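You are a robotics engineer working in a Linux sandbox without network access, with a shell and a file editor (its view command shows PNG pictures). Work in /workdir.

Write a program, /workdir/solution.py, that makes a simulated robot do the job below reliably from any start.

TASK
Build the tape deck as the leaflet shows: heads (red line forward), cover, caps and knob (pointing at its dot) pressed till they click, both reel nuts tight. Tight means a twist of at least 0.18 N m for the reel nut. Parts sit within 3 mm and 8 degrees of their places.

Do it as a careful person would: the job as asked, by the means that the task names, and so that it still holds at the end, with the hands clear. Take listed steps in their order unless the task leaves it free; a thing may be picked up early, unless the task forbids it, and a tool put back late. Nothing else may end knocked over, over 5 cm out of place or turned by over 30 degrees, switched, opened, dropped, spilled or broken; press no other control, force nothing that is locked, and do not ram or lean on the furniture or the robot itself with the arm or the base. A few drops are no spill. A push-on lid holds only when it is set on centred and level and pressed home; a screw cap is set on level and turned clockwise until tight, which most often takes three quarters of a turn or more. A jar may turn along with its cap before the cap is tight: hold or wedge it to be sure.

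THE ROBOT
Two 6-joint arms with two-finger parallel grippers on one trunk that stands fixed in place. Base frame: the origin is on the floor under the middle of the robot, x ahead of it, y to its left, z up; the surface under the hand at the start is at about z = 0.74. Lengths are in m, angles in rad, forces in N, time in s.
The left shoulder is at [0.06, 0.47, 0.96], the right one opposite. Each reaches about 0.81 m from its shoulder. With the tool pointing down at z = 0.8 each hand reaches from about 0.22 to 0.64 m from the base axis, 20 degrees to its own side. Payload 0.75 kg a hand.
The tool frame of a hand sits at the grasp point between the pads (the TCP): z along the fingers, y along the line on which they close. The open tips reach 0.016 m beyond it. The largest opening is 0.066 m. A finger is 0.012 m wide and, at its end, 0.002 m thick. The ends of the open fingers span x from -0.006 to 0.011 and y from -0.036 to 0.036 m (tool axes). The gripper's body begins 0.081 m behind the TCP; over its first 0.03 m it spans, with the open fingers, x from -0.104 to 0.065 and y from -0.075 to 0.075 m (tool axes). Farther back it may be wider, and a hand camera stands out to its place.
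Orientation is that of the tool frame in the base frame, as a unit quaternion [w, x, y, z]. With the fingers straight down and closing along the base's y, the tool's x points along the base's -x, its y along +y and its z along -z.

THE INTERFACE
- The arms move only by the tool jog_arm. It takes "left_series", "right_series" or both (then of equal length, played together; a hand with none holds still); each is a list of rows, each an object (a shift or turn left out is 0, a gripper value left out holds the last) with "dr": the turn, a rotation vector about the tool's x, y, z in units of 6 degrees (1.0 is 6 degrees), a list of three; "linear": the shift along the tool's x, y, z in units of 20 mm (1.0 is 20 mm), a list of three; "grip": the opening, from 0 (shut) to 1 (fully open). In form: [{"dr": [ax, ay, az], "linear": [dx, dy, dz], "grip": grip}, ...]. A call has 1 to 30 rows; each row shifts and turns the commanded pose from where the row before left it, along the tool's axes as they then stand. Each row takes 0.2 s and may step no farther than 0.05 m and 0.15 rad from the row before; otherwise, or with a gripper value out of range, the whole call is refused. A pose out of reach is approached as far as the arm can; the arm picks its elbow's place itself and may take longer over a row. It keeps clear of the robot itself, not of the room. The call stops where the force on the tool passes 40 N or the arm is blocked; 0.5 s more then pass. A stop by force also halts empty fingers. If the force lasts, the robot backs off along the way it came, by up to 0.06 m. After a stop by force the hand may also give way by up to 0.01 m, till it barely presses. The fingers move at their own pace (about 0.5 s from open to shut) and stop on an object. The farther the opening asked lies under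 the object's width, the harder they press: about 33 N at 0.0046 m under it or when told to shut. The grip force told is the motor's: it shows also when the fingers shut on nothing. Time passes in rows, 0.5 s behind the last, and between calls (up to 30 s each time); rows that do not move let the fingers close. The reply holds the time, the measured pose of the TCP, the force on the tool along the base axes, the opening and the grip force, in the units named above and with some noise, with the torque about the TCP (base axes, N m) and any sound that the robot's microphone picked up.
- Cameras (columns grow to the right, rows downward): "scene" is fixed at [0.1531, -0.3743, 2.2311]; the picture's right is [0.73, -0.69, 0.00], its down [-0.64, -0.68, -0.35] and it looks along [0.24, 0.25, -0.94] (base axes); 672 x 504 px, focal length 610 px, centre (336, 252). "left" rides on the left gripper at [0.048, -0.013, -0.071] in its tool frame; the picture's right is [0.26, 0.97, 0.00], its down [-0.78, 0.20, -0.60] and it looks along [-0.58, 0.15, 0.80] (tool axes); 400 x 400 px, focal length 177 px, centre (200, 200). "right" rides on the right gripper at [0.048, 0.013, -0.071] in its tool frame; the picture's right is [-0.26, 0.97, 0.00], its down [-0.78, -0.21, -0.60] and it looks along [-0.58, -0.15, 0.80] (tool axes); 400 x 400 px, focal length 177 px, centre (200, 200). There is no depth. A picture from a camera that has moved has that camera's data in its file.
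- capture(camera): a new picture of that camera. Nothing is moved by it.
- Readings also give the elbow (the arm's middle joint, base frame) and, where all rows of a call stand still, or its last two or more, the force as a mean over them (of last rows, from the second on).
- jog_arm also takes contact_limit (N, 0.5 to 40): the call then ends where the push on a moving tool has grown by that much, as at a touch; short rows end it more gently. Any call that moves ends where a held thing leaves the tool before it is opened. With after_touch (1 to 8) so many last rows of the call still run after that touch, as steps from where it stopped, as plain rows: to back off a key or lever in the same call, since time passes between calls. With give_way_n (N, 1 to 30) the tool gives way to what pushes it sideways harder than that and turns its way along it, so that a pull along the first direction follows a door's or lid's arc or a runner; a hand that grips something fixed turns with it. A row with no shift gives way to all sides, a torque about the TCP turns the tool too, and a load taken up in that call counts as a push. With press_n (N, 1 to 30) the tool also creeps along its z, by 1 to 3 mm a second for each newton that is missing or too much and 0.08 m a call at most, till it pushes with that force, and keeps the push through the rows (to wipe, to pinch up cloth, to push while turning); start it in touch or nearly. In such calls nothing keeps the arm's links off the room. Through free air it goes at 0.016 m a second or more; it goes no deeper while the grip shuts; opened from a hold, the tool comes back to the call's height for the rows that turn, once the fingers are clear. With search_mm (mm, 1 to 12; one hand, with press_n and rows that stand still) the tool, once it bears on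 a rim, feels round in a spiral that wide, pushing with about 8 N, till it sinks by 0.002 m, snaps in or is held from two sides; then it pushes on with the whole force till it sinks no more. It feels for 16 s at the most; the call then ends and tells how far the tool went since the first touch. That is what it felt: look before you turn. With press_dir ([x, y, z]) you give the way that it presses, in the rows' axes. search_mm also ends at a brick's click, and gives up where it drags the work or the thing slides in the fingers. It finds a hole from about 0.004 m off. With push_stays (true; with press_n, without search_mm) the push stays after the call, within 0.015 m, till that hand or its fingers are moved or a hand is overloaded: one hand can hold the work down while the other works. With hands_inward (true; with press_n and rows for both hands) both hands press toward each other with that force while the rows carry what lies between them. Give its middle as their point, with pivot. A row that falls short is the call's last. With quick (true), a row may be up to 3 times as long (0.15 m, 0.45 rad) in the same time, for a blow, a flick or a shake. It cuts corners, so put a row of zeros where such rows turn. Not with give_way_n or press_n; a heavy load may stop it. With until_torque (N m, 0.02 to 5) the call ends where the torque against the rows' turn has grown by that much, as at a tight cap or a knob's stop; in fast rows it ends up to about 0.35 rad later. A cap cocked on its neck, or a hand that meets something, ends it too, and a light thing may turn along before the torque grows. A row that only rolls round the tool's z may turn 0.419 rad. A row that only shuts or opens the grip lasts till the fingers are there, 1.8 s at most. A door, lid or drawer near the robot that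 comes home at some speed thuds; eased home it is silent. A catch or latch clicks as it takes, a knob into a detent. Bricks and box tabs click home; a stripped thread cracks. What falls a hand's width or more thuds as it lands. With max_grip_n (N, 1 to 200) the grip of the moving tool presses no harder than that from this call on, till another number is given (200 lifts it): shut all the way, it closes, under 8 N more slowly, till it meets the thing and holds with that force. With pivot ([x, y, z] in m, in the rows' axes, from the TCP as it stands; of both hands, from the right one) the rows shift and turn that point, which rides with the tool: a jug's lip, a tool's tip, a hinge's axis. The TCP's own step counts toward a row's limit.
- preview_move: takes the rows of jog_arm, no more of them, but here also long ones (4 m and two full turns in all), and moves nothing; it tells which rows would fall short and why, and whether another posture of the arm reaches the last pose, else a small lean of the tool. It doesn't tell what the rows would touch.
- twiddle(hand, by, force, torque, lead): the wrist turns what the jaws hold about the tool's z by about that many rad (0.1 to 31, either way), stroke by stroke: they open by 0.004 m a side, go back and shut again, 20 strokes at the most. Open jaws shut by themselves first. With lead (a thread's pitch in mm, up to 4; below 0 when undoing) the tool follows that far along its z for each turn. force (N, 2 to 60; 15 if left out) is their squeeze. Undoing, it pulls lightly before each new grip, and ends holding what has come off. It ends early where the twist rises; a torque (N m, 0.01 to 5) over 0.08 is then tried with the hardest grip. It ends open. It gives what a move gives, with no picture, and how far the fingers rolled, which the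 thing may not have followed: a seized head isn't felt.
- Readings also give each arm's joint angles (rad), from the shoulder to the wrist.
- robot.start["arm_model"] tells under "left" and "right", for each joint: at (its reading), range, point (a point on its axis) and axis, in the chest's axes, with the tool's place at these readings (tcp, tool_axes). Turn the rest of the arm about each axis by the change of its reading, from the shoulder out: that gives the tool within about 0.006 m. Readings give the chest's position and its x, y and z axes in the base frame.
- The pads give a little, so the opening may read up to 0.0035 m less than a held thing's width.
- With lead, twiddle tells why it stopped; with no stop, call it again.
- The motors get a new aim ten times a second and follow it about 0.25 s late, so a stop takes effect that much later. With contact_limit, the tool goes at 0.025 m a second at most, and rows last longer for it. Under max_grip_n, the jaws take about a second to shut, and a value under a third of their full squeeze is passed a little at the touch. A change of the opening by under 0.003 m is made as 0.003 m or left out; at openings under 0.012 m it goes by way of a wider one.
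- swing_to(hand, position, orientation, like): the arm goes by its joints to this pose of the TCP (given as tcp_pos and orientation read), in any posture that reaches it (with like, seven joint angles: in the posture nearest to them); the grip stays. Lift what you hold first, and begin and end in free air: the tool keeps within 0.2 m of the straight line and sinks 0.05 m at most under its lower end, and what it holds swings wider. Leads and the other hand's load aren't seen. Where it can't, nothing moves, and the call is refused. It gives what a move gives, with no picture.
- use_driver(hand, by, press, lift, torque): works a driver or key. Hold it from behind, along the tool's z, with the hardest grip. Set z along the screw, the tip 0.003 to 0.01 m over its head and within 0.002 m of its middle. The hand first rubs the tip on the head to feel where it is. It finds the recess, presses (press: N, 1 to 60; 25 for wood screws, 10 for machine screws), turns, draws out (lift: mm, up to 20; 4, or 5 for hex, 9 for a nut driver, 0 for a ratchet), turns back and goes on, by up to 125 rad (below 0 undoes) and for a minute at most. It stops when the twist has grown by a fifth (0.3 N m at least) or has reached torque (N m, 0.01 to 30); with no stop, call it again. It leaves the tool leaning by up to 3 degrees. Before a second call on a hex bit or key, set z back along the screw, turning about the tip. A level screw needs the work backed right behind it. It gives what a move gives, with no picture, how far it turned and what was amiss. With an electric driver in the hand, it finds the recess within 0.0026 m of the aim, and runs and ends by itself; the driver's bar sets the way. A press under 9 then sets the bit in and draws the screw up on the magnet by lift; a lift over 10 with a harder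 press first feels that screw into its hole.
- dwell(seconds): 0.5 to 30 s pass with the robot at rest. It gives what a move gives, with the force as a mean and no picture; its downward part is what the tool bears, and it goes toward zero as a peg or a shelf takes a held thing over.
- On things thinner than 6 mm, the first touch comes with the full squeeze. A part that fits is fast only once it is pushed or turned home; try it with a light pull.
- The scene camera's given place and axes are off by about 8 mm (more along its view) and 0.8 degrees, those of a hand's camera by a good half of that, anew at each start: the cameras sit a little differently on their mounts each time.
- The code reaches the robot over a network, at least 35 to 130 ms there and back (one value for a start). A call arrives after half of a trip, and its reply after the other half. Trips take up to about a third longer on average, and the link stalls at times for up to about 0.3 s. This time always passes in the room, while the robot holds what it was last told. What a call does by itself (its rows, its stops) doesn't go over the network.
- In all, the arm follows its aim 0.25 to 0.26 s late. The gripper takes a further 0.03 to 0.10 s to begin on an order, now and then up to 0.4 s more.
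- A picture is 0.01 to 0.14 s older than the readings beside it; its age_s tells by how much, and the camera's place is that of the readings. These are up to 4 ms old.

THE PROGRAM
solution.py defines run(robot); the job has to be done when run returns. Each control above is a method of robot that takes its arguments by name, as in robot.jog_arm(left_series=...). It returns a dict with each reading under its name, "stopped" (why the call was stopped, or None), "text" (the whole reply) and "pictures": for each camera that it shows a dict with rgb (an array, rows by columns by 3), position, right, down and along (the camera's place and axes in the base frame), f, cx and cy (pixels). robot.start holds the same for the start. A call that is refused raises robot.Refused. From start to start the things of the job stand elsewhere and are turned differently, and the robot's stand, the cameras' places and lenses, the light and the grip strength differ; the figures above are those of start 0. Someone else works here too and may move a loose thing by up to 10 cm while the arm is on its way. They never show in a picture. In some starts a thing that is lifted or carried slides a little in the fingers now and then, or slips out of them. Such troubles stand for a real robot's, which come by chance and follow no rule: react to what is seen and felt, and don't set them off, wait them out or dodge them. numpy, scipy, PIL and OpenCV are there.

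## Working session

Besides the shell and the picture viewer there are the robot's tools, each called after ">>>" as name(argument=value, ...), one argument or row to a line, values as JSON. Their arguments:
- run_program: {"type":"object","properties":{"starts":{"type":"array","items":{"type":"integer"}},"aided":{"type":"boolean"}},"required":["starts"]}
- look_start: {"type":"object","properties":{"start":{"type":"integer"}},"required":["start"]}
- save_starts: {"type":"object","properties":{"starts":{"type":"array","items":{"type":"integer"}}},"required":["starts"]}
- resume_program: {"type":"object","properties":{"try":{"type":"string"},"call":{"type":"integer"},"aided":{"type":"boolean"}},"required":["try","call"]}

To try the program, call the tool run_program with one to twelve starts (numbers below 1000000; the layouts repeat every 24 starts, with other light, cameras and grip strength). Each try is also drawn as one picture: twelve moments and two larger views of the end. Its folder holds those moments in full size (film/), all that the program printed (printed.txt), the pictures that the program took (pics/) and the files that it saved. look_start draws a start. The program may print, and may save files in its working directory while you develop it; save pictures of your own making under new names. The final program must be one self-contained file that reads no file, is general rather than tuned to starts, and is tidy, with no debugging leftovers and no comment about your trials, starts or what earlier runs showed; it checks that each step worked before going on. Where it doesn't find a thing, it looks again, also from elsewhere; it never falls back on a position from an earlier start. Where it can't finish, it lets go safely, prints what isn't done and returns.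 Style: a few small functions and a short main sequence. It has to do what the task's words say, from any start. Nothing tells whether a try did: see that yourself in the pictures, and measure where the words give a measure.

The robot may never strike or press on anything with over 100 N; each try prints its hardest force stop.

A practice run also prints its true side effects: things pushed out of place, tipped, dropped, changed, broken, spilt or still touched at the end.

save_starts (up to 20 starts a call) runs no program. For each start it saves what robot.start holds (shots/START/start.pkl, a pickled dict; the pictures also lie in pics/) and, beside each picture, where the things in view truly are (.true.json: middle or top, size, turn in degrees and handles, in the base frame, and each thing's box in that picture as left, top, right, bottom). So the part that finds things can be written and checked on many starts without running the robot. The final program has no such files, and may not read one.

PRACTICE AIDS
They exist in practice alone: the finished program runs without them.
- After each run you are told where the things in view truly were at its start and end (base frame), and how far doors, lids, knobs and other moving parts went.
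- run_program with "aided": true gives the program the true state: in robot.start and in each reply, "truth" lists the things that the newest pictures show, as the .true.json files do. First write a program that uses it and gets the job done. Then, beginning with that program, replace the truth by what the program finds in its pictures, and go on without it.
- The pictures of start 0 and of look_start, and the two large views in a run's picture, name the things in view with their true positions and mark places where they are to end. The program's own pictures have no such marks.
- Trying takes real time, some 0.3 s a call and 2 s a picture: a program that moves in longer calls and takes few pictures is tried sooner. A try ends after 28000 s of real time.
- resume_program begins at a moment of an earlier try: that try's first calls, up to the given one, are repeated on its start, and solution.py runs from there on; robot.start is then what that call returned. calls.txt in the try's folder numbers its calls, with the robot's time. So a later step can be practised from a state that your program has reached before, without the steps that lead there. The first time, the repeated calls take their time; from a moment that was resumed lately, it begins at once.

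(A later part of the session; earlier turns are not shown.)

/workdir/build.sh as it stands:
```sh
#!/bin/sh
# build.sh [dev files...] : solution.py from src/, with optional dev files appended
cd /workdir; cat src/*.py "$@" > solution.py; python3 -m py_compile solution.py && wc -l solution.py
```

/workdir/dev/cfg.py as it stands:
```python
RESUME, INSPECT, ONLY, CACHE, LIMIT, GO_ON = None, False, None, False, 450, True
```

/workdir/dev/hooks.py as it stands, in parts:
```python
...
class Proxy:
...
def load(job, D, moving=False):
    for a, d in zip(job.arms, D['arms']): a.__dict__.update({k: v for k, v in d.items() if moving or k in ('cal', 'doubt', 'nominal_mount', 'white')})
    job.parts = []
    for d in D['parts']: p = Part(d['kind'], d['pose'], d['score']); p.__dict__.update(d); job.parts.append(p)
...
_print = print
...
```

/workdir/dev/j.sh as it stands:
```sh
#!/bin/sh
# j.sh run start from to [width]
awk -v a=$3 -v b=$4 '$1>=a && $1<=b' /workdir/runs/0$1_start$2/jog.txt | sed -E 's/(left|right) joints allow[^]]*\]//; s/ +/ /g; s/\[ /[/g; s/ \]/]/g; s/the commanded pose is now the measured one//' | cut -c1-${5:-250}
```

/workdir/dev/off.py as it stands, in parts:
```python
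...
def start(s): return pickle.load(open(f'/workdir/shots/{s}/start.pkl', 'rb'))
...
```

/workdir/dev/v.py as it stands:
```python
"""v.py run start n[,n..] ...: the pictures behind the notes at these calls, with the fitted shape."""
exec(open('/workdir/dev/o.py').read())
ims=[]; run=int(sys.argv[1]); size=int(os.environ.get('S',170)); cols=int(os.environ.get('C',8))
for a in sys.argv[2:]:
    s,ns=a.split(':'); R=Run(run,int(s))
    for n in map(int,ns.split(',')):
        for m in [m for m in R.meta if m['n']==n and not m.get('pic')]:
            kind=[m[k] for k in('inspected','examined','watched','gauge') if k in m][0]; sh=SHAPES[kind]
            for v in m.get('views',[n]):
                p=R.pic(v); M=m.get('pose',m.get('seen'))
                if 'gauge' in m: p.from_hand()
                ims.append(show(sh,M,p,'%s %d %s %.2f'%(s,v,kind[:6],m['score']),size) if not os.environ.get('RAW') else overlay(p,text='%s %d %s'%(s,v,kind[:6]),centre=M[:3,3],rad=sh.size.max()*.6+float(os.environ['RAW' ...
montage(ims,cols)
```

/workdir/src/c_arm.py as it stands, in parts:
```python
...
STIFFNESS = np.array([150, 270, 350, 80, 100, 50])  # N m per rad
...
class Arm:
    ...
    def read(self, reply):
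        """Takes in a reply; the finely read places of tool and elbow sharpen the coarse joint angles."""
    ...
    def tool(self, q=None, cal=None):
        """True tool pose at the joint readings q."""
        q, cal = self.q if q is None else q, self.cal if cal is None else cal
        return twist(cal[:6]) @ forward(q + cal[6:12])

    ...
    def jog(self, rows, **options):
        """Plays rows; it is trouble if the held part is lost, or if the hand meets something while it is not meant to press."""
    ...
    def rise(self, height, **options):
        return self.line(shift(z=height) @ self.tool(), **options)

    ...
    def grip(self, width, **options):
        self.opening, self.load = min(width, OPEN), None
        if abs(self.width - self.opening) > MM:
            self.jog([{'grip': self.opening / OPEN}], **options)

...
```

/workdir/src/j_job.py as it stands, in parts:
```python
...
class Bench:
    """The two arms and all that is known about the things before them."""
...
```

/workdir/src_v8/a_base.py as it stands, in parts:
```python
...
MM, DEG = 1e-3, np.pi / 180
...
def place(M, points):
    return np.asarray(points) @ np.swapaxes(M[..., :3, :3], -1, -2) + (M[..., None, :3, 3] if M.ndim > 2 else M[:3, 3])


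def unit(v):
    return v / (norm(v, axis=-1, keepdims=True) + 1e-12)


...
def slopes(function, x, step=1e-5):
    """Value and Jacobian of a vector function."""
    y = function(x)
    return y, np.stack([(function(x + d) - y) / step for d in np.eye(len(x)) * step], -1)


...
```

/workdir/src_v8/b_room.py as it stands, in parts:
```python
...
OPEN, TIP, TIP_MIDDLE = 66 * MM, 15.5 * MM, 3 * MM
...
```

```bash
cd /workdir && cat src/e_kinds.py src/f_vision.py
```

```text
# ---------------------------------------------------------------- what the parts look like (sizes in mm)

def circle(radius, count=20):
    a = np.arange(count) * 2 * np.pi / count
    return np.c_[np.cos(a), np.sin(a), 0 * a] * radius


def rows(*columns):
    """Table whose columns are points, directions or numbers, repeated where only one is given."""
    columns = [np.atleast_2d(np.asarray(c, np.float32)) for c in columns]
    count = max(len(c) for c in columns)
    return np.hstack([np.broadcast_to(c, (count, c.shape[1])) for c in columns])


class Shape:
    """Edges (point, piece, the two faces' normals, worth inside the outline) and painted spots (point, normal, area)."""

    def __init__(self, size, paint, is_round, mirror=False):
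        """A mirror shows its paint only where it reflects what is above."""
        self.size, self.paint, self.is_round, self.mirror = np.array(size) * MM, paint, is_round, mirror
        self.edges, self.spots = np.zeros((0, 13), np.float32), {}
        half = np.array(size) / 2
        self.scale = np.sqrt(size[0] * size[1]) * MM
        if is_round:
            self.hull = np.r_[circle(half[0], 12) + half[2] * EZ, circle(half[0], 12) - half[2] * EZ] * MM
        else:
            self.hull = box_points(*np.c_[-half, half])

    def edge(self, points, pieces, one, other, worth=1.):
        self.edges = np.r_[self.edges, rows(points * MM, pieces * MM, one, other, worth)]
        return self

    def spot(self, paint, points, normal, area, neutral=.5):
        """Adds spots that count for a pose where the paint shows more than neutral, else against it."""
        points = np.atleast_2d(points)
        new = rows(points * MM, normal, area * MM ** 2 / len(points), neutral)
        self.spots[paint] = np.r_[self.spots.get(paint, new[:0]), new]
        return self

    def ring(self, radius, z, normal, other, worth=1., count=20):
        around = circle(1, count)
        return self.edge(around * radius + z * EZ, np.cross(EZ, around) * radius * 2 * np.pi / count, normal, other, worth)

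    def band(self, paint, inner, outer, z, normal, worth=1., neutral=.5, count=10):
        radii = np.sqrt(inner ** 2 + (outer ** 2 - inner ** 2) * np.array([.2, .65]))
        points = np.r_[circle(radii[0], count), place(turn(EZ, np.pi / count), circle(radii[1], count))] + z * EZ
        return self.spot(paint, points, normal, worth * np.pi * (outer ** 2 - inner ** 2), neutral)


def cylinder(diameter, height, paint, holes=(0, 0), hub=0, mirror=False):
    """A round part with holes of these diameters in top and bottom."""
    shape, r, around = Shape((diameter, diameter, height), paint, True, mirror), diameter / 2, circle(1)
    for up, hole in zip((EZ, -EZ), holes):
        z = up[2] * height / 2
        shape.ring(r, z, up, around, .7).band(paint, max(hole, hub) / 2 + .5, r, z, up)
        if hole:
            shape.ring(hole / 2, z, up, up, count=10).band('hole', 0, hole * .4, z, up, 3, .3, 2)
        if hub:
            shape.ring(hub / 2, z, up, up, count=10).band('brass', hole / 2 + 1, hub / 2, z, up, 2, count=5)
        before, after = (place(turn(EZ, a), around) for a in (-np.pi / 20, np.pi / 20))
        shape.edge(around * r + z / 2 * EZ, EZ * height / 2, before, after, 0)
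        shape.spot(paint, around[::2] * r + z / 2 * EZ, around[::2], np.pi * r * height)
    return shape


def cuboid(size, paint, bevel=0., mirror=False, count=5):
    shape, half = Shape(size, paint, False, mirror), np.array(size) / 2
    t = (np.arange(count)[:, None] + .5) / count * 2 - 1
    for a, b, c in (np.roll(np.eye(3), k, 0) for k in range(3)):
        for i, j in ((1, 1), (1, -1), (-1, 1), (-1, -1)):
            shape.edge((i * a + j * b + t * c) * (half - .3 * bevel), 2 * c * half / count, i * a, j * b, .5)
        u, v = np.array(grid([-.65, 0, .65], [-.65, 0, .65]))[..., None]
        for i in (1, -1):
            shape.spot(paint, (u * a + v * b + i * c) * half, i * c, 4 * (a @ half) * (b @ half))
    return shape


def painted_line(shape, paint, start, end, normal, worth):
    """A thin line that stands out from what is beside it."""
    points = np.linspace(start, end, 6)
    beside = 3.5 * unit(np.cross(normal, np.subtract(end, start)))
    shape.spot(paint, points, normal, worth, .15)
    return shape.spot(paint, np.r_[points + beside, points - beside], normal, -worth, 0)


def head(paint, mirror=False):
    shape = cuboid((22, 20, 20), paint, 2, mirror)
    painted_line(shape, 'red', (-10, 0, 10), (-2, 0, 10), EZ, 200)
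    painted_line(shape, 'red', (-11, 0, -7), (-11, 0, 9), -EX, 300)
    plug = cuboid((8, 12, 8), 'green').spots['green']
    shape.spot('green', plug[:, :3] / MM - 14 * EZ, plug[:, 3:6], 1000, 0)
    shape.hull = np.r_[shape.hull, box_points((-4, 4), (-6, 6), (-18, -17))]
    return shape


def knob():
    return painted_line(cylinder(25, 17, 'black', (0, 5)), 'white', (2, 0, 9), (12, 0, 9), EZ, 300)


def cover():
    """A box that is open below and at the front."""
    shape = cuboid((48, 124.5, 35), 'teal', count=8)
    front = shape.edges[:, 0] < -23 * MM
    shape.edges[front & (shape.edges[:, 2] < -17 * MM), :3] += [0, 0, 31.5 * MM]
    spots = shape.spots['teal']
    spots[spots[:, 3] < -.5, 6:] *= [-.5, 1]
    return shape


def reel(paint):
    """A hub and a rim joined by three spokes, the first along x."""
    shape = Shape((127, 127, 12), paint, True)
    shape.ring(63.7, 6, EZ, circle(1, 40), count=40).ring(3.4, 6, EZ, EZ, count=10).ring(63.7, -6, -EZ, circle(1, 40), count=40)
    shape.band(paint, 55, 63, 6, EZ, 2, count=20).band(paint, 6, 21, 6, EZ, 2)
    radii = np.linspace(26, 50, 4)[:, None]
    for spoke in (0, 120, 240):
        ways = turn(EZ, (spoke + np.array([-18.5, 18.5, -9, 9, 32, 50, 70, 88])) * DEG)[:, :3, 0]
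        for way in ways[:2]:
            shape.edge(radii * way + 6 * EZ, 8 * way, EZ, EZ, .6)
        for radius in (22, 54):
            shape.edge(radius * ways[4:] + 6 * EZ, np.cross(EZ, ways[4:]) * radius * .36, EZ, EZ, .6)
        shape.spot(paint, (radii[1::2] * ways[2:4, None]).reshape(-1, 3) + 6 * EZ, EZ, 1200)
        shape.spot(paint, (radii[1:3] * ways[5:7, None]).reshape(-1, 3) + 6 * EZ, EZ, -1200)
    return shape


SHAPES = {
    'full reel': reel('steel'), 'empty reel': reel('blue'), 'cover': cover(),
    'reel table': cylinder(49.3, 16, 'black', (8, 8)), 'reel nut': cylinder(28, 18, 'red', (0, 8)),
    'cap': cylinder(15.6, 13, 'green', (0, 5)), 'guide roller': cylinder(26.6, 14, 'steel', (5.4, 5.4), mirror=True),
    'pinch roller': cylinder(31.4, 14, 'black', (4.6, 4.6), 15.3), 'spacer': cylinder(16.3, 10, 'brass', (4.6, 4.6), mirror=True),
    'knob': knob(),
    'erase head': head('black'), 'record head': head('brass', True), 'play head': head('steel'),
    'left tray': cuboid((119, 189, 12), 'pine', count=8), 'right tray': cuboid((119, 209, 12), 'pine', count=8),
    'leaflet': cuboid((297, 420, 1), 'steel', count=12), 'stand': cylinder(72, 36, 'pine')}


# ---------------------------------------------------------------- finding a shape's pose in pictures

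BLURS = (3.2, 1.5, 0)


def paint_map(picture, name):
    """How much each pixel looks like a paint, from 0 to 1."""
    r, g, b = np.moveaxis(picture.rgb / np.float32(picture.arm.white), -1, 0)
    red, blue = np.log((r + 12) / (g + 12)), np.log((b + 12) / (g + 12))
    purple, warm = red + blue, (red - blue) / 2
    return {'red': lambda: ramp(purple, .12, .45) * ramp(red, .1, .3) * ramp(r, 10, 40),
            'green': lambda: ramp(red, .1, -.1) * ramp(blue, -.04, -.16) * ramp(purple, -.15, -.35),
            'blue': lambda: ramp(warm, -.05, -.25) * ramp(blue, .1, .25),
            'teal': lambda: ramp(red, -.03, -.15) * ramp(abs(blue - .02), .25, .12) * ramp(purple, 0, -.1),
            'brass': lambda: np.maximum(ramp(purple, -.1, -.3) * ramp(red, -.2, -.08), .6 * ramp(g, 215, 240)),
            'pine': lambda: ramp(purple, -.02, -.12) * ramp(warm, .04, .14) * ramp(g, 50, 90),
            'steel': lambda: ramp(abs(warm), .2, .1) * ramp(abs(purple - .03), .2, .1) * ramp(g, 25, 85),
            'white': lambda: ramp(abs(warm), .3, .15) * ramp(g / (cv2.GaussianBlur(g, (0, 0), 3) + 5), 1, 1.4),
            'black': lambda: ramp(abs(warm) + g / 1000, .28, .17) * ramp(abs(purple - .04), .3, .15) * ramp(g, 170, 80),
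            'hole': lambda: ramp(g / (cv2.GaussianBlur(g, (0, 0), 3) + 5), .9, .4)}[name]()


def edge_map(rgb):
    """Direction (as a doubled angle) and sharpness of colour edges, near 1 on any clear edge."""
    r, g, b = np.moveaxis(cv2.GaussianBlur(rgb, (0, 0), .6), -1, 0)
    level = cv2.GaussianBlur(r + g + b, (0, 0), 2.5) + 60
    shares = np.stack([r - g, b - g], -1) / (r + g + b + 40)[..., None]
    slope = [cv2.Scharr(np.dstack([r + g + b, shares]), -1, *d, scale=1 / 32) for d in ((1, 0), (0, 1))]
    dx, dy = (np.dstack([s[..., 0] / level, 6 * s[..., 1:]]) for s in slope)
    doubled = np.dstack([(dy * dy - dx * dx).sum(2), -2 * (dx * dy).sum(2)])
    size = np.sqrt(np.hypot(doubled[..., 0], doubled[..., 1])) + 1e-6
    return doubled / (size * (cv2.dilate(size, np.ones((3, 3))) + .07))[..., None]


def layer(picture, name, level):
    """A picture's map of edges or of one paint at a level of blur, in thousandths."""
    if (name, level) not in picture.layers:
        if BLURS[level]:
            gain = 1 + .45 * BLURS[level] if name == 'edges' else 1
            made = gain * cv2.GaussianBlur(np.float32(layer(picture, name, 2)), (0, 0), BLURS[level] * (1 if name == 'edges' else .6))
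        elif name == 'edges':
            made = 1000 * edge_map(picture.rgb) * picture.free[..., None]
        else:
            made = 1000 * paint_map(picture, name) * picture.free
        picture.layers[name, level] = np.int16(made)
    return picture.layers[name, level]


def look_up(image, u, v):
    return cv2.remap(image, u, v, cv2.INTER_LINEAR)


def agreement(shape, poses, picture, level):
    """How well each pose of the shape explains the picture: about 1 where all fits, 0 where nothing is seen."""
    M = np.float32(picture.view @ poses)
    R, t = M[:, :3, :3], M[:, :3, 3:]
    eye = -(t * R).sum(1)
    focal, (cx, cy) = np.float32(picture.focal), np.float32(picture.centre)
    size = np.float32(shape.scale * focal / max(np.median(t[:, 2]), .03))

    def project(points):
        x, y, z = np.moveaxis((R.reshape(-1, 3) @ points.T).reshape(len(R), 3, -1) + t, 1, 0)
        zoom = focal / np.maximum(z, .01)
        return x * zoom, y * zoom, zoom

    def facing(points, normals):
        return eye @ normals.T - (points * normals).sum(1)

    E = shape.edges
    u, v, zoom = project(E[:, :3])
    du, dv, dz = np.moveaxis((R.reshape(-1, 3) @ E[:, 3:6].T).reshape(len(R), 3, -1), 1, 0)
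    du, dv = du - u * dz / focal, dv - v * dz / focal
    length = np.sqrt(du * du + dv * dv) + np.float32(1e-9)
    one, other = facing(E[:, :3], E[:, 6:9]) > 0, facing(E[:, :3], E[:, 9:12]) > 0
    found = look_up(layer(picture, 'edges', level), u + cx, v + cy)
    fits = (found[..., 0] * (du * du - dv * dv) + found[..., 1] * (2 * du * dv)) / (1000 * length)
    fits -= np.float32(.15) * length * look_up(picture.free, u + cx, v + cy)
    score = (fits * zoom * ((one ^ other) + (one & other) * E[:, 12])).sum(1) / (3.5 * size)
    middle = t[:, :2, 0] * focal / t[:, 2]
    across = np.sign((u - middle[:, :1]) * dv - (v - middle[:, 1:]) * du) * (.06 * size + 1) / length
    inside, outside = (look_up(layer(picture, shape.paint, level), u + cx + k * dv, v + cy - k * du) for k in (-across, across))
    seen = look_up(picture.free, u + cx + across * dv, v + cy - across * du)
    score += ((inside - outside) * seen * length * zoom * (one ^ other)).sum(1) / (9000 * size)
    for paint, S in shape.spots.items():
        u, v, zoom = project(S[:, :3])
        area = np.maximum(facing(S[:, :3], S[:, 3:6]), 0) * zoom * zoom * zoom * (S[:, 6] / focal)
        if shape.mirror and paint in (shape.paint, 'hole'):
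            view, up = unit(eye), np.float32(picture.up @ poses[:, :3, :3])
            area *= .2 + .8 * ramp(2 * (view @ S[:, 3:6].T) * (up @ S[:, 3:6].T) - (view * up).sum(1)[:, None], -.1, .3)
        shown = look_up(layer(picture, paint, level), u + cx, v + cy) / np.float32(1000) - S[:, 7]
        score += (shown * area * look_up(picture.free, u + cx, v + cy)).sum(1) / size ** 2 * (.4 if paint == shape.paint else 1)
    return score


def jitter(poses, noise):
    """Poses shifted and turned about their own origins, along the axes of the frame they are given in."""
    moved = poses.copy()
    moved[:, :3, :3] = Rotation.from_rotvec(noise[:, 3:]).as_matrix() @ poses[:, :3, :3]
    moved[:, :3, 3] += noise[:, :3]
    return moved


def surprise(poses, expected, shifts, angle):
    """What it costs poses to differ from the expected one, given the usual shifts along the axes and the usual turn."""
    moved = (poses[:, :3, 3] - expected[:3, 3]) / shifts
    turned = norm(poses[:, :3, :3] - expected[:3, :3], axis=(1, 2)) / (2 ** .5 * angle)
    return .05 * (np.log1p(moved ** 2).sum(1) + np.log1p(turned ** 2))


def search(shape, pictures, starts, spread, count=600, rounds=9, cost=lambda poses: 0):
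    """Best pose and its agreement, sought around the starts; spread gives the doubt in shift and turn."""
    spread = np.array(spread, float)
    pixel = np.mean([norm(p.camera[:3, 3] - starts[0, :3, 3]) / p.focal for p in pictures])
    one_pixel = np.repeat([pixel, pixel / (.6 * shape.scale)], 3)
    poses = starts[np.arange(count) % len(starts)]
    poses, kept = jitter(poses, RANDOM.normal(size=(count, 6)) * spread), poses[:0]
    few = max(count // 4, 60)
    for step in np.geomspace(max(2.5, .03 * shape.scale / pixel), .12, rounds):
        level = 0 if step > 2 else 1 if step > .8 else 2
        poses = np.r_[kept, poses]
        score = np.mean([agreement(shape, poses, p, level) for p in pictures], 0)
        order = np.argsort(cost(poses) - score)
        kept = poses[order[:max(3, int(few * min(step, 2.5) / 12))]]
        noise = RANDOM.normal(size=(few, 6)) * np.minimum(.6 * step * one_pixel, .5 * spread)
        poses = jitter(kept[np.arange(few) % len(kept)], noise)
    return kept[0], score[order[0]]


def tones(picture, poses, lines, normal, mix):
    """A mix of the logarithms of red and green along lines on one face of each pose, and how well that face is seen."""
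    uv = picture.project(place(poses, lines.reshape(-1, 3) * MM))
    tone = np.log(sample(picture.rgb, uv) / picture.arm.white + 25)[..., :2] @ mix
    facing = unit(place(inv(poses), [picture.camera[:3, 3]])[:, 0] - lines.mean((0, 1)) * MM) @ normal
    return tone.reshape(len(poses), len(lines), -1).mean(2), ramp(facing, .15, .45) * ramp(sample(picture.free, uv).mean(1), .6, 1)


def weighed(findings):
    return sum(value * weight for value, weight in findings) / np.maximum(sum(weight for _, weight in findings), 1)


def stripe_shown(pictures, poses, start, end, normal, mix, leeway):
    """By how much a line, sought a few half millimetres to either side, stands out from both of its sides."""
    lines = np.linspace(start, end, 8) + np.arange(-6 - leeway, 7 + leeway)[:, None, None] * EY / 2
    return weighed([(np.maximum(t[:, 6:-6] - np.maximum(t[:, :-12], t[:, 12:]), 0).max(1), weight)
                    for t, weight in (tones(p, poses, lines, normal, mix) for p in pictures)])


def orient(kind, pose, pictures):
    """The pose turned till the knob's pointer, the cover's open front or a head's red line lies where it is seen."""
    if kind == 'knob':
        spins = turn(EZ, np.arange(360) * DEG)
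        poses = pose @ np.r_[spins, turn(EX, np.pi) @ spins]
        shown = stripe_shown(pictures, poses, (3, 0, 9.3), (11, 0, 9.3), EZ, [0, .2], 2)
        shown = gaussian_filter1d(shown.reshape(2, -1), 5, mode='wrap').ravel()
    elif kind == 'cover':
        poses, face = pose @ turn(EZ, [0, np.pi]), np.stack(grid([-24], np.linspace(-45, 45, 12), np.linspace(-12, 9, 6)), -1)
        shown = weighed([(t[:, 0] - .05, weight) for t, weight in (tones(p, poses, face[None], -EX, [1, -1]) for p in pictures)])
    elif kind.endswith('head'):
        poses = pose @ turn(EZ, np.arange(4) * np.pi / 2)
        shown = (stripe_shown(pictures, poses, (-9.5, 0, 10), (-3, 0, 10), EZ, [1, -1], 6)
                 + stripe_shown(pictures, poses, (-11, 0, -6), (-11, 0, 8), -EX, [1, -1], 6))
    else:
        return pose
    say('orient', kind, shown.argmax(), '%.2f %.2f' % (shown.max(), shown[0]))
    return poses[shown.argmax()] if shown.max() - np.median(shown) > .05 else pose
```

```bash
cd /workdir && dev/j.sh 26 92 104 118 260; S=330 python3 dev/v.py 26 92:102,113,115,122,124; ls runs/026_start92; cat runs/026_start92/printed.txt
```

```text
104 197.1 r settle 5 q [553 468 1504 169 1080 2054] tip [-69.11 15.25 57.83] w 46.0 F [-1.8, -0.4, 0.3] T [-0.02, -0.01, 0.0] G 33.5 | 
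105 198.7 r settle 5 q [544 462 1504 167 1084 2040] tip [-66.84 11.29 60.4] w 46.0 F [0.3, -0.1, 0.2] T [0.04, -0.01, 0.01] G 32.6 | 
106 200.3 r settle 5 q [546 463 1510 170 1079 2041] tip [-68.2 12.08 58.84] w 46.0 F [0.9, -0.1, 2.3] T [-0.05, 0.0, 0.02] G 33.5 | 
107 219.5 r press 2 {'press_n': 10, 'search_mm': 4} q [539 494 1587 201 939 1990] tip [-67.14 11.81 24.8] w 45.2 F [-0.7, 1.4, 8.0] T [0.06, -0.19, -0.03] G 30.8 | / the right tool went since the first touch: [-0.0002, -0.001, -0.0013]
108 222.9 r bear_down 14 {'press_n': np.float64(25.35486780928369)} q [535 477 1642 226 851 1957] tip [-65.99 12.45 20.36] w 44.5 F [-3.0, 0.6, 29.9] T [0.19, -0.03, 0.1] G 28.2 | / heard: snap
109 223.9 r follow 2 q [536 477 1642 226 851 1957] tip [-66.06 12.46 20.42] w 44.5 F [0.7, 2.9, 22.6] T [0.19, -0.05, -0.01] G 28.2 | 
110 224.9 r grip 1 q [532 502 1660 215 853 1957] tip [-73.23 4.26 2.9] w 58.5 F [2.2, 2.0, 10.5] T [0.03, 0.33, 0.02] G 0.3 | 
111 226.3 r follow 4 q [520 431 1629 190 997 1986] tip [-79.17 -6.55 41.16] w 58.5 F [-0.2, -0.2, -1.3] T [-0.01, -0.03, -0.01] G 0.0 | / heard: pop
112 227.3 r grip 1 q [521 430 1628 187 998 1986] tip [-79. -6.6 41.92] w 66.1 F [0.1, 0.9, -0.7] T [0.0, 0.0, -0.01] G 0.1 | 
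113 233.1 r follow 26 q [431 418 1538 344 1132 -1370] tip [-64.92 -16.44 77.29] w 66.1 F [-1.5, -0.6, 0.3] T [0.0, 0.06, 0.01] G 0.0 | 
115 236.6 r follow 14 q [809 437 1520 -346 1151 920] tip [-94.68 24.66 74.37] w 66.1 F [-2.4, -1.7, 0.0] T [0.01, 0.0, 0.06] G 0.0 | 
117 241.4 r follow 20 q [499 280 1173 55 1302 2731] tip [-12.15 -9.74 254.67] w 66.1 F [0.8, 0.7, -1.4] T [-0.03, 0.0, 0.04] G 0.1 | 
after18.pkl
after19.pkl
after3.pkl
calls.txt
dev.txt
film
film.png
jog.txt
meta.pkl
pics
printed.txt
solution.py
FAILED 3 dev time limit
FAILED 18 dev time limit
```

View /tmp/m.png

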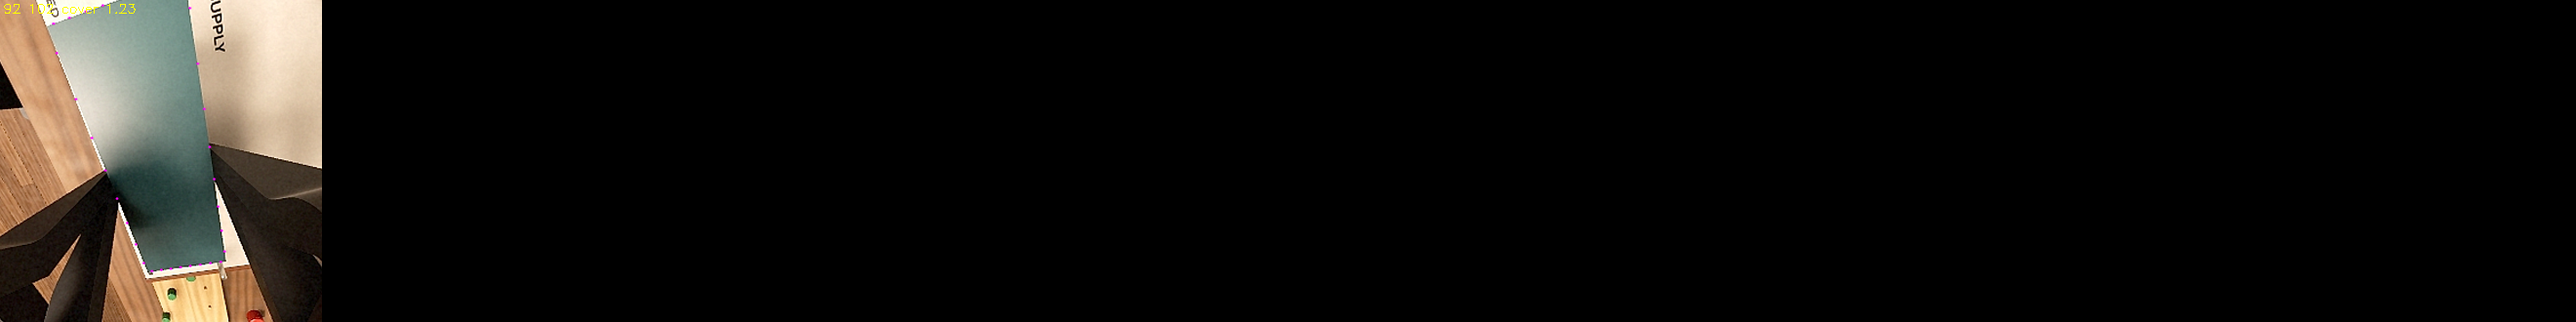

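```bash
cd /workdir && awk '$1>=107 && $1<=111' runs/026_start92/jog.txt | sed -E 's/ +/ /g' | cut -c1-420; echo; grep -h -A2 -E "bear_down" runs/026_start*/jog.txt | sed -E 's/(left|right) joints allow[^]]*\]//; s/ +/ /g; s/\[ /[/g; s/q \[[^]]*\]//; s/T \[[^]]*\]//; s/np.float64//; s/the commanded pose is now the measured one/RESET/' | cut -c1-170 | head -60
```

```text
107 219.5 r press 2 {'press_n': 10, 'search_mm': 4} q [ 539 494 1587 201 939 1990] tip [-67.14 11.81 24.8 ] w 45.2 F [-0.7, 1.4, 8.0] T [0.06, -0.19, -0.03] G 30.8 | right joints allow a turn about the tool's z of: [1.047, -5.061] / the right tool went since the first touch: [-0.0002, -0.001, -0.0013]
108 222.9 r bear_down 14 {'press_n': np.float64(25.35486780928369)} q [ 535 477 1642 226 851 1957] tip [-65.99 12.45 20.36] w 44.5 F [-3.0, 0.6, 29.9] T [0.19, -0.03, 0.1] G 28.2 | right joints allow a turn about the tool's z of: [1.047, -4.887] / heard: snap
109 223.9 r follow 2 q [ 536 477 1642 226 851 1957] tip [-66.06 12.46 20.42] w 44.5 F [0.7, 2.9, 22.6] T [0.19, -0.05, -0.01] G 28.2 | right joints allow a turn about the tool's z of: [1.047, -4.887]
110 224.9 r grip 1 q [ 532 502 1660 215 853 1957] tip [-73.23 4.26 2.9 ] w 58.5 F [2.2, 2.0, 10.5] T [0.03, 0.33, 0.02] G 0.3 | right joints allow a turn about the tool's z of: [1.047, -4.887]
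111 226.3 r follow 4 q [ 520 431 1629 190 997 1986] tip [-79.17 -6.55 41.16] w 58.5 F [-0.2, -0.2, -1.3] T [-0.01, -0.03, -0.01] G 0.0 | right joints allow a turn about the tool's z of: [1.047, -5.061] / heard: pop

37 83.2 l bear_down 14 {'press_n': (26.487463167655957)}  tip [-100.21 122.57 4.4 ] w 24.5 F [-3.5, 4.8, 26.5]  G 32.8 | / heard: snap
38 84.2 l follow 2  tip [-100.56 122.66 4.58] w 24.5 F [-0.2, 2.2, 23.1]  G 33.5 | 
39 85.2 l grip 1  tip [-103.36 119.38 4.79] w 34.7 F [1.4, 0.0, 21.8]  G 0.0 | 
--
26 56.4 l bear_down 14 {'press_n': (25.718011613916)}  tip [-100.99 124.42 1.59] w 24.8 F [-2.0, 2.6, 29.1]  G 32.1 | / heard: snap
27 57.4 l follow 2  tip [-100.86 124.47 1.57] w 25.0 F [0.2, 0.0, 23.5]  G 32.1 | 
28 58.4 l grip 1  tip [-101.09 121.29 2.32] w 34.4 F [1.7, -2.1, 18.0]  G 0.0 | 
--
90 192.6 r bear_down 14 {'press_n': (25.969258545937)}  tip [-102.53 126.47 5.49] w 24.6 F [1.2, 7.0, 26.4]  G 31.3 | / heard: snap
91 193.6 r follow 2  tip [-102.69 126.49 5.55] w 24.6 F [4.1, 9.3, 17.5]  G 31.1 | 
92 195.4 r grip 1  tip [-103.05 126.57 5.97] w 34.6 F [-1.3, 0.5, -0.5]  G 0.0 | right hand out of reach, approached as far as the arm can: row 1 (row 1: the arm can't ta
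--
87 178.1 r bear_down 14 {'press_n': (25.702832801620232)}  tip [-67.69 16.06 13.97] w 21.0 F [-5.0, -10.2, 30.6]  G 32.9 | / heard: snap
88 179.1 r follow 2  tip [-67.73 15.98 14.02] w 21.0 F [-1.1, -3.1, 22.2]  G 33.2 | 
89 180.9 r grip 1  tip [-67.23 15.55 14.39] w 31.8 F [-0.3, -0.1, 0.6]  G 0.1 | right hand out of reach, approached as far as the arm can: row 1 (row 1: the arm can't tak
--
69 167.7 r bear_down 14 {'press_n': (24.705671402655575)}  tip [-67.99 11.15 18.63] w 18.8 F [-3.4, 0.6, 25.8]  G 33.2 | 
70 168.7 r follow 2  tip [-68.12 10.83 18.75] w 18.8 F [1.3, 5.4, 19.1]  G 33.1 | 
71 170.5 r grip 1  tip [-69.09 10.26 18.36] w 29.9 F [-0.7, -0.6, -0.9]  G 0.0 | right hand out of reach, approached as far as the arm can: row 1 (row 1: the arm can't ta
--
141 312.2 r bear_down 14 {'press_n': (25.52971216125332)}  tip [-68.88 14.01 14.7 ] w 19.1 F [1.2, -0.2, 28.8]  G 32.9 | 
142 313.2 r follow 2  tip [-69.14 13.91 14.93] w 19.1 F [3.6, 2.7, 22.3]  G 33.3 | 
143 315.5 r grip 1  tip [-68.49 14.37 15.14] w 29.9 F [1.3, 1.1, 0.3]  G 0.0 | right hand out of reach, approached as far as the arm can: row 1 (row 1: the arm can't take
--
180 401.7 r bear_down 14 {'press_n': (25.26782644961817)}  tip [-64.65 12.58 15.13] w 18.8 F [-3.1, -2.9, 30.4]  G 33.1 | / heard: snap
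181 402.7 r follow 2  tip [-64.51 12.58 15.12] w 18.8 F [0.4, -2.1, 24.9]  G 32.9 | 
182 403.6 r grip 1  tip [-65.68 16.32 15.45] w 29.3 F [6.8, 3.0, 17.4]  G 0.1 | 
--
108 222.9 r bear_down 14 {'press_n': (25.35486780928369)}  tip [-65.99 12.45 20.36] w 44.5 F [-3.0, 0.6, 29.9]  G 28.2 | / heard: snap
109 223.9 r follow 2  tip [-66.06 12.46 20.42] w 44.5 F [0.7, 2.9, 22.6]  G 28.2 | 
110 224.9 r grip 1  tip [-73.23 4.26 2.9 ] w 58.5 F [2.2, 2.0, 10.5]  G 0.3 | 
--
146 298.0 r bear_down 14 {'press_n': (25.402344696636902)}  tip [-65.24 13.35 16.48] w 43.3 F [-2.3, -1.1, 23.9]  G 32.1 | / heard: snap
147 299.0 r follow 2  tip [-65.32 13.36 16.47] w 43.3 F [-0.9, -0.4, 19.4]  G 32.3 | 
148 300.0 r grip 1  tip [-71.76 8.75 4.21] w 58.1 F [2.3, 0.0, 11.7]  G 0.1 | 
--
183 369.8 r bear_down 14 {'press_n': (25.446968613846213)}  tip [-65.89 13.56 19.19] w 44.5 F [-1.8, -3.0, 26.7]  G 27.6 | / heard: snap
184 370.8 r follow 2  tip [-66.13 13.55 19.24] w 44.1 F [-0.4, 0.9, 17.6]  G 26.8 | 
185 371.8 r grip 1  tip [-73.17 7.94 3.38] w 58.5 F [2.7, 0.7, 8.1]  G 1.0 | 
--
217 435.7 r bear_down 14 {'press_n': (25.43146825909221)}  tip [-65.9 13.85 18.95] w 44.1 F [-2.1, -0.2, 23.4]  G 32.7 | / heard: snap
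218 436.7 r follow 2  tip [-65.96 13.86 18.9 ] w 44.1 F [2.0, 0.8, 19.8]  G 32.4 | 
219 437.7 r grip 1  tip [-73.21 7.98 3.68] w 58.1 F [3.8, 2.8, 8.0]  G 1.4 | 
```

```bash
cd /workdir; diff src_v8/j_job.py src/j_job.py | grep -E "^<" | sed -n 1,90p | cut -c1-170 | grep -A32 "def insert"
```

```text
(no output)
```

```bash
cd /workdir && sed -n 106,111p runs/026_start92/calls.txt | cut -c1-200; cat > dev/exp10.py <<'EOF'
def run(robot):
    fake = Proxy(robot); fake.start = pickle.load(open('/workdir/shots/20/start.pkl', 'rb'))
    bench = Bench(fake); D = pickle.load(open('/workdir/runs/026_start92/after3.pkl', 'rb')); load(bench, D)
    arm = bench.arms[1]; arm.read(robot.start)
    def show(t): _print(t, place(arm.tool(), [TIP_MIDDLE, 0, TIP]) * 1e3, arm.reply['right_force'], arm.reply['right_ft_torque'], [l for l in arm.reply['text'].split('\n') if not l.startswith(('left', 'right_', 'chest', 'clock', 'right joints'))])
    show('start')
    J = slopes(lambda q: arm.tool(q)[:3, 3], arm.q)[1]; way = unit(-J / STIFFNESS @ J[2]); _print(way, (J / STIFFNESS @ J[2]) * 1e3)
    arm.read(robot.dwell(seconds=1)); show('dwell')
    for i in range(3):
        if VARIANT == 0: arm.jog([{}] * 5, press_n=1, press_dir=(way @ arm.tool()[:3, :3]).tolist())
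        else: arm.jog([{}] * 5, give_way_n=1)
        show('eased')
    arm.grip(.058); show('open')
    arm.rise(.055); show('up')
VARIANT = 0
EOF
./build.sh dev/hooks.py dev/cfg.py dev/exp10.py
```

```text
106 200.3 s jog_arm
107 219.5 s jog_arm
108 222.9 s jog_arm
109 223.9 s jog_arm
110 224.9 s jog_arm
111 226.3 s jog_arm
2041 solution.py
```

>>> resume_program(
  try="026_start92",
  call=108,
)

```text
start 92: the program ran to its end; ended at 232 s after 6 calls; force stops 0; side effects: none; picture: runs/027_start92/film.png
truly, at the start (base frame, m): reel table middle [0.531, 0.272, 0.748], turned -78.0 degrees; full reel middle [0.682, 0.094, 0.782], turned -108.0 degrees; reel table middle [0.65, -0.669, 0.748], turned -169.0 degrees; empty reel middle [0.615, -0.487, 0.782], turned -70.0 degrees; roller spacer middle [0.368, 0.099, 0.745], turned 157.0 degrees; guide roller middle [0.659, -0.412, 0.747], turned 28.0 degrees; roller spacer middle [0.552, 0.332, 0.745], turned -42.0 degrees; guide roller middle [0.576, -0.694, 0.747], turned 154.0 degrees; roller spacer middle [0.608, 0.302, 0.745], turned 6.0 degrees; pinch roller middle [0.486, -0.664, 0.747], turned 121.0 degrees; reel nut middle [0.38, -0.605, 0.761], turned -116.0 degrees; reel nut middle [0.543, -0.589, 0.749], turned 179.0 degrees; roller cap middle [0.441, -0.434, 0.758], turned 154.0 degrees; roller cap middle [0.4, -0.474, 0.758], turned -89.0 degrees; roller cap middle [0.374, -0.539, 0.758], turned -136.0 degrees; erase head middle [0.482, 0.046, 0.758], turned -88.0 degrees
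truly, at the end (base frame, m): reel table middle [0.531, 0.272, 0.748], turned -78.0 degrees; full reel middle [0.682, 0.094, 0.782], turned -108.0 degrees; reel table middle [0.65, -0.669, 0.748], turned -169.0 degrees; empty reel middle [0.615, -0.487, 0.782], turned -70.0 degrees; roller spacer middle [0.368, 0.099, 0.745], turned 157.0 degrees; guide roller middle [0.659, -0.412, 0.747], turned 28.0 degrees; roller spacer middle [0.552, 0.332, 0.745], turned -42.0 degrees; guide roller middle [0.576, -0.694, 0.747], turned 154.0 degrees; roller spacer middle [0.608, 0.302, 0.745], turned 6.0 degrees; pinch roller middle [0.486, -0.664, 0.747], turned 121.0 degrees; reel nut middle [0.38, -0.605, 0.761], turned -116.0 degrees; reel nut middle [0.543, -0.589, 0.749], turned 179.0 degrees; roller cap middle [0.441, -0.434, 0.758], turned 154.0 degrees; roller cap middle [0.4, -0.474, 0.758], turned -89.0 degrees; roller cap middle [0.374, -0.539, 0.758], turned -136.0 degrees; erase head middle [0.482, 0.046, 0.758], turned -88.0 degrees
start [-65.93  12.31  20.45] [-2.3, 0.8, 29.3] [0.19, 0.0, 0.06] ['heard: snap']
[-0.36 -0.26 -0.9 ] [0.45 0.33 1.13]
dwell [-65.9   12.36  20.46] [-2.9, 1.6, 27.3] [0.24, -0.03, 0.1] []
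eased [-66.84  12.23  19.71] [-1.7, 2.8, 4.1] [0.18, -0.82, -0.17] []
eased [-66.94  12.33  19.39] [-2.7, 3.0, 1.0] [0.14, -0.87, -0.2] []
eased [-66.94  12.28  19.47] [-2.9, 2.4, 1.2] [0.15, -0.72, -0.18] []
open [-67.     5.25  16.1 ] [-0.8, -0.9, 0.2] [0.02, 0.05, 0.04] []
up [-68.62   3.98  65.62] [0.5, -0.2, -0.6] [0.06, -0.01, 0.03] []
```

```bash
cd /workdir && sed -i 's/^VARIANT = 0/VARIANT = 1/' dev/exp10.py && ./build.sh dev/hooks.py dev/cfg.py dev/exp10.py
```

```text
2041 solution.py
```

>>> resume_program(
  try="026_start92",
  call=108,
)

```text
start 92: the program ran to its end; ended at 232 s after 6 calls; force stops 0; side effects: td hood is still touched; picture: runs/028_start92/film.png
truly, at the start (base frame, m): reel table middle [0.531, 0.272, 0.748], turned -78.0 degrees; full reel middle [0.682, 0.094, 0.782], turned -108.0 degrees; reel table middle [0.65, -0.669, 0.748], turned -169.0 degrees; empty reel middle [0.615, -0.487, 0.782], turned -70.0 degrees; roller spacer middle [0.368, 0.099, 0.745], turned 157.0 degrees; guide roller middle [0.659, -0.412, 0.747], turned 28.0 degrees; roller spacer middle [0.552, 0.332, 0.745], turned -42.0 degrees; guide roller middle [0.576, -0.694, 0.747], turned 154.0 degrees; roller spacer middle [0.608, 0.302, 0.745], turned 6.0 degrees; pinch roller middle [0.486, -0.664, 0.747], turned 121.0 degrees; reel nut middle [0.38, -0.605, 0.761], turned -116.0 degrees; reel nut middle [0.543, -0.589, 0.749], turned 179.0 degrees; roller cap middle [0.441, -0.434, 0.758], turned 154.0 degrees; roller cap middle [0.4, -0.474, 0.758], turned -89.0 degrees; roller cap middle [0.374, -0.539, 0.758], turned -136.0 degrees; erase head middle [0.482, 0.046, 0.758], turned -88.0 degrees
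truly, at the end (base frame, m): reel table middle [0.531, 0.272, 0.748], turned -78.0 degrees; full reel middle [0.682, 0.094, 0.782], turned -108.0 degrees; reel table middle [0.65, -0.669, 0.748], turned -169.0 degrees; empty reel middle [0.615, -0.487, 0.782], turned -70.0 degrees; roller spacer middle [0.368, 0.099, 0.745], turned 157.0 degrees; guide roller middle [0.659, -0.412, 0.747], turned 28.0 degrees; roller spacer middle [0.552, 0.332, 0.745], turned -42.0 degrees; guide roller middle [0.576, -0.694, 0.747], turned 154.0 degrees; roller spacer middle [0.608, 0.302, 0.745], turned 6.0 degrees; pinch roller middle [0.486, -0.664, 0.747], turned 121.0 degrees; reel nut middle [0.38, -0.605, 0.761], turned -116.0 degrees; reel nut middle [0.543, -0.589, 0.749], turned 179.0 degrees; roller cap middle [0.441, -0.434, 0.758], turned 154.0 degrees; roller cap middle [0.4, -0.474, 0.758], turned -89.0 degrees; roller cap middle [0.374, -0.539, 0.758], turned -136.0 degrees; erase head middle [0.482, 0.046, 0.758], turned -88.0 degrees
start [-65.93  12.31  20.45] [-2.3, 0.8, 29.3] [0.19, 0.0, 0.06] ['heard: snap']
[-0.36 -0.26 -0.9 ] [0.45 0.33 1.13]
dwell [-65.9   12.36  20.46] [-2.9, 1.6, 27.3] [0.24, -0.03, 0.1] []
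eased [-65.91  12.37  20.3 ] [-3.2, 1.8, 27.8] [0.2, -0.03, 0.1] []
eased [-65.87  12.39  20.18] [-2.4, 1.5, 28.1] [0.19, -0.09, 0.11] []
eased [-65.87  12.39  20.18] [-2.0, 1.3, 27.4] [0.19, -0.11, 0.07] []
open [-72.84   4.98   3.13] [0.4, 1.0, 14.8] [0.02, 0.46, -0.02] []
up [-76.62  -6.62  38.16] [1.9, -0.3, -2.1] [-0.01, -0.03, 0.02] ['heard: pop']
```

```bash
cd /workdir && python3 - <<'EOF'
s=open('dev/exp10.py').read()
a=s.index("    for i in range(3):"); b=s.index("    arm.grip(.058)")
s=s[:a]+"""    arm.jog([{'linear': (.4 * way @ arm.tool()[:3, :3]).tolist()}], contact_limit=.5); show('reset')
    arm.read(robot.dwell(seconds=1)); show('dwell')
    arm.rise(MM); show('rise')
"""+s[b:]
open('dev/exp10.py','w').write(s)
EOF
./build.sh dev/hooks.py dev/cfg.py dev/exp10.py; grep -h "now the measured" runs/025_start*/jog.txt | sed -E 's/.* (l|r) ([a-z_]+) [0-9]+ (\{[^}]*\})?(.*) q \[.*/\2 \3 \4/; s/[0-9.]+/N/g' | sort | uniq -c | sort -rn | head -20
```

```text
2040 solution.py
     92 press {'press_n': N, 'search_mm': N}  stopped in row N (right hand): it sank and bears again, or is held from two sides; the commanded pose is now the measured one
     32 press {'press_n': N, 'search_mm': N}  stopped in row N (left hand): it sank and bears again, or is held from two sides; the commanded pose is now the measured one
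     28 follow {'until_torque': N}  stopped in row N (right hand): the torque grew by the amount asked; the commanded pose is now the measured one
      6 follow {'until_torque': N}  stopped in row N (left hand): the torque grew by the amount asked; the commanded pose is now the measured one
```

>>> resume_program(
  try="026_start92",
  call=108,
)

```text
start 92: the program ran to its end; ended at 231 s after 6 calls; force stops 0; side effects: none; picture: runs/029_start92/film.png
truly, at the start (base frame, m): reel table middle [0.531, 0.272, 0.748], turned -78.0 degrees; full reel middle [0.682, 0.094, 0.782], turned -108.0 degrees; reel table middle [0.65, -0.669, 0.748], turned -169.0 degrees; empty reel middle [0.615, -0.487, 0.782], turned -70.0 degrees; roller spacer middle [0.368, 0.099, 0.745], turned 157.0 degrees; guide roller middle [0.659, -0.412, 0.747], turned 28.0 degrees; roller spacer middle [0.552, 0.332, 0.745], turned -42.0 degrees; guide roller middle [0.576, -0.694, 0.747], turned 154.0 degrees; roller spacer middle [0.608, 0.302, 0.745], turned 6.0 degrees; pinch roller middle [0.486, -0.664, 0.747], turned 121.0 degrees; reel nut middle [0.38, -0.605, 0.761], turned -116.0 degrees; reel nut middle [0.543, -0.589, 0.749], turned 179.0 degrees; roller cap middle [0.441, -0.434, 0.758], turned 154.0 degrees; roller cap middle [0.4, -0.474, 0.758], turned -89.0 degrees; roller cap middle [0.374, -0.539, 0.758], turned -136.0 degrees; erase head middle [0.482, 0.046, 0.758], turned -88.0 degrees
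truly, at the end (base frame, m): reel table middle [0.531, 0.272, 0.748], turned -78.0 degrees; full reel middle [0.682, 0.094, 0.782], turned -108.0 degrees; reel table middle [0.65, -0.669, 0.748], turned -169.0 degrees; empty reel middle [0.615, -0.487, 0.782], turned -70.0 degrees; roller spacer middle [0.368, 0.099, 0.745], turned 157.0 degrees; guide roller middle [0.659, -0.412, 0.747], turned 28.0 degrees; roller spacer middle [0.552, 0.332, 0.745], turned -42.0 degrees; guide roller middle [0.576, -0.694, 0.747], turned 154.0 degrees; roller spacer middle [0.608, 0.302, 0.745], turned 6.0 degrees; pinch roller middle [0.486, -0.664, 0.747], turned 121.0 degrees; reel nut middle [0.38, -0.605, 0.761], turned -116.0 degrees; reel nut middle [0.543, -0.589, 0.749], turned 179.0 degrees; roller cap middle [0.441, -0.434, 0.758], turned 154.0 degrees; roller cap middle [0.4, -0.474, 0.758], turned -89.0 degrees; roller cap middle [0.374, -0.539, 0.758], turned -136.0 degrees; erase head middle [0.482, 0.046, 0.758], turned -88.0 degrees
start [-65.93  12.31  20.45] [-2.3, 0.8, 29.3] [0.19, 0.0, 0.06] ['heard: snap']
[-0.36 -0.26 -0.9 ] [0.45 0.33 1.13]
dwell [-65.9   12.36  20.46] [-2.9, 1.6, 27.3] [0.24, -0.03, 0.1] []
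reset [-66.14  12.63  19.07] [-1.3, 0.2, -0.9] [0.03, -0.77, -0.24] ["stopped in row 1 (right hand): the force on the tool changed by as much as was asked; the commanded pose now lies on the row's line, as far along as the tool got"]
dwell [-66.24  12.62  19.12] [1.3, 2.3, -4.2] [0.04, -0.52, -0.16] []
rise [-66.33  12.72  19.1 ] [2.4, 1.5, -8.9] [0.01, -0.24, -0.04] []
open [-67.19  12.3   18.72] [-0.7, 0.1, -0.8] [-0.03, -0.01, -0.02] []
up [-70.65  10.92  72.6 ] [0.5, -0.2, -2.5] [0.01, -0.05, 0.01] []
```

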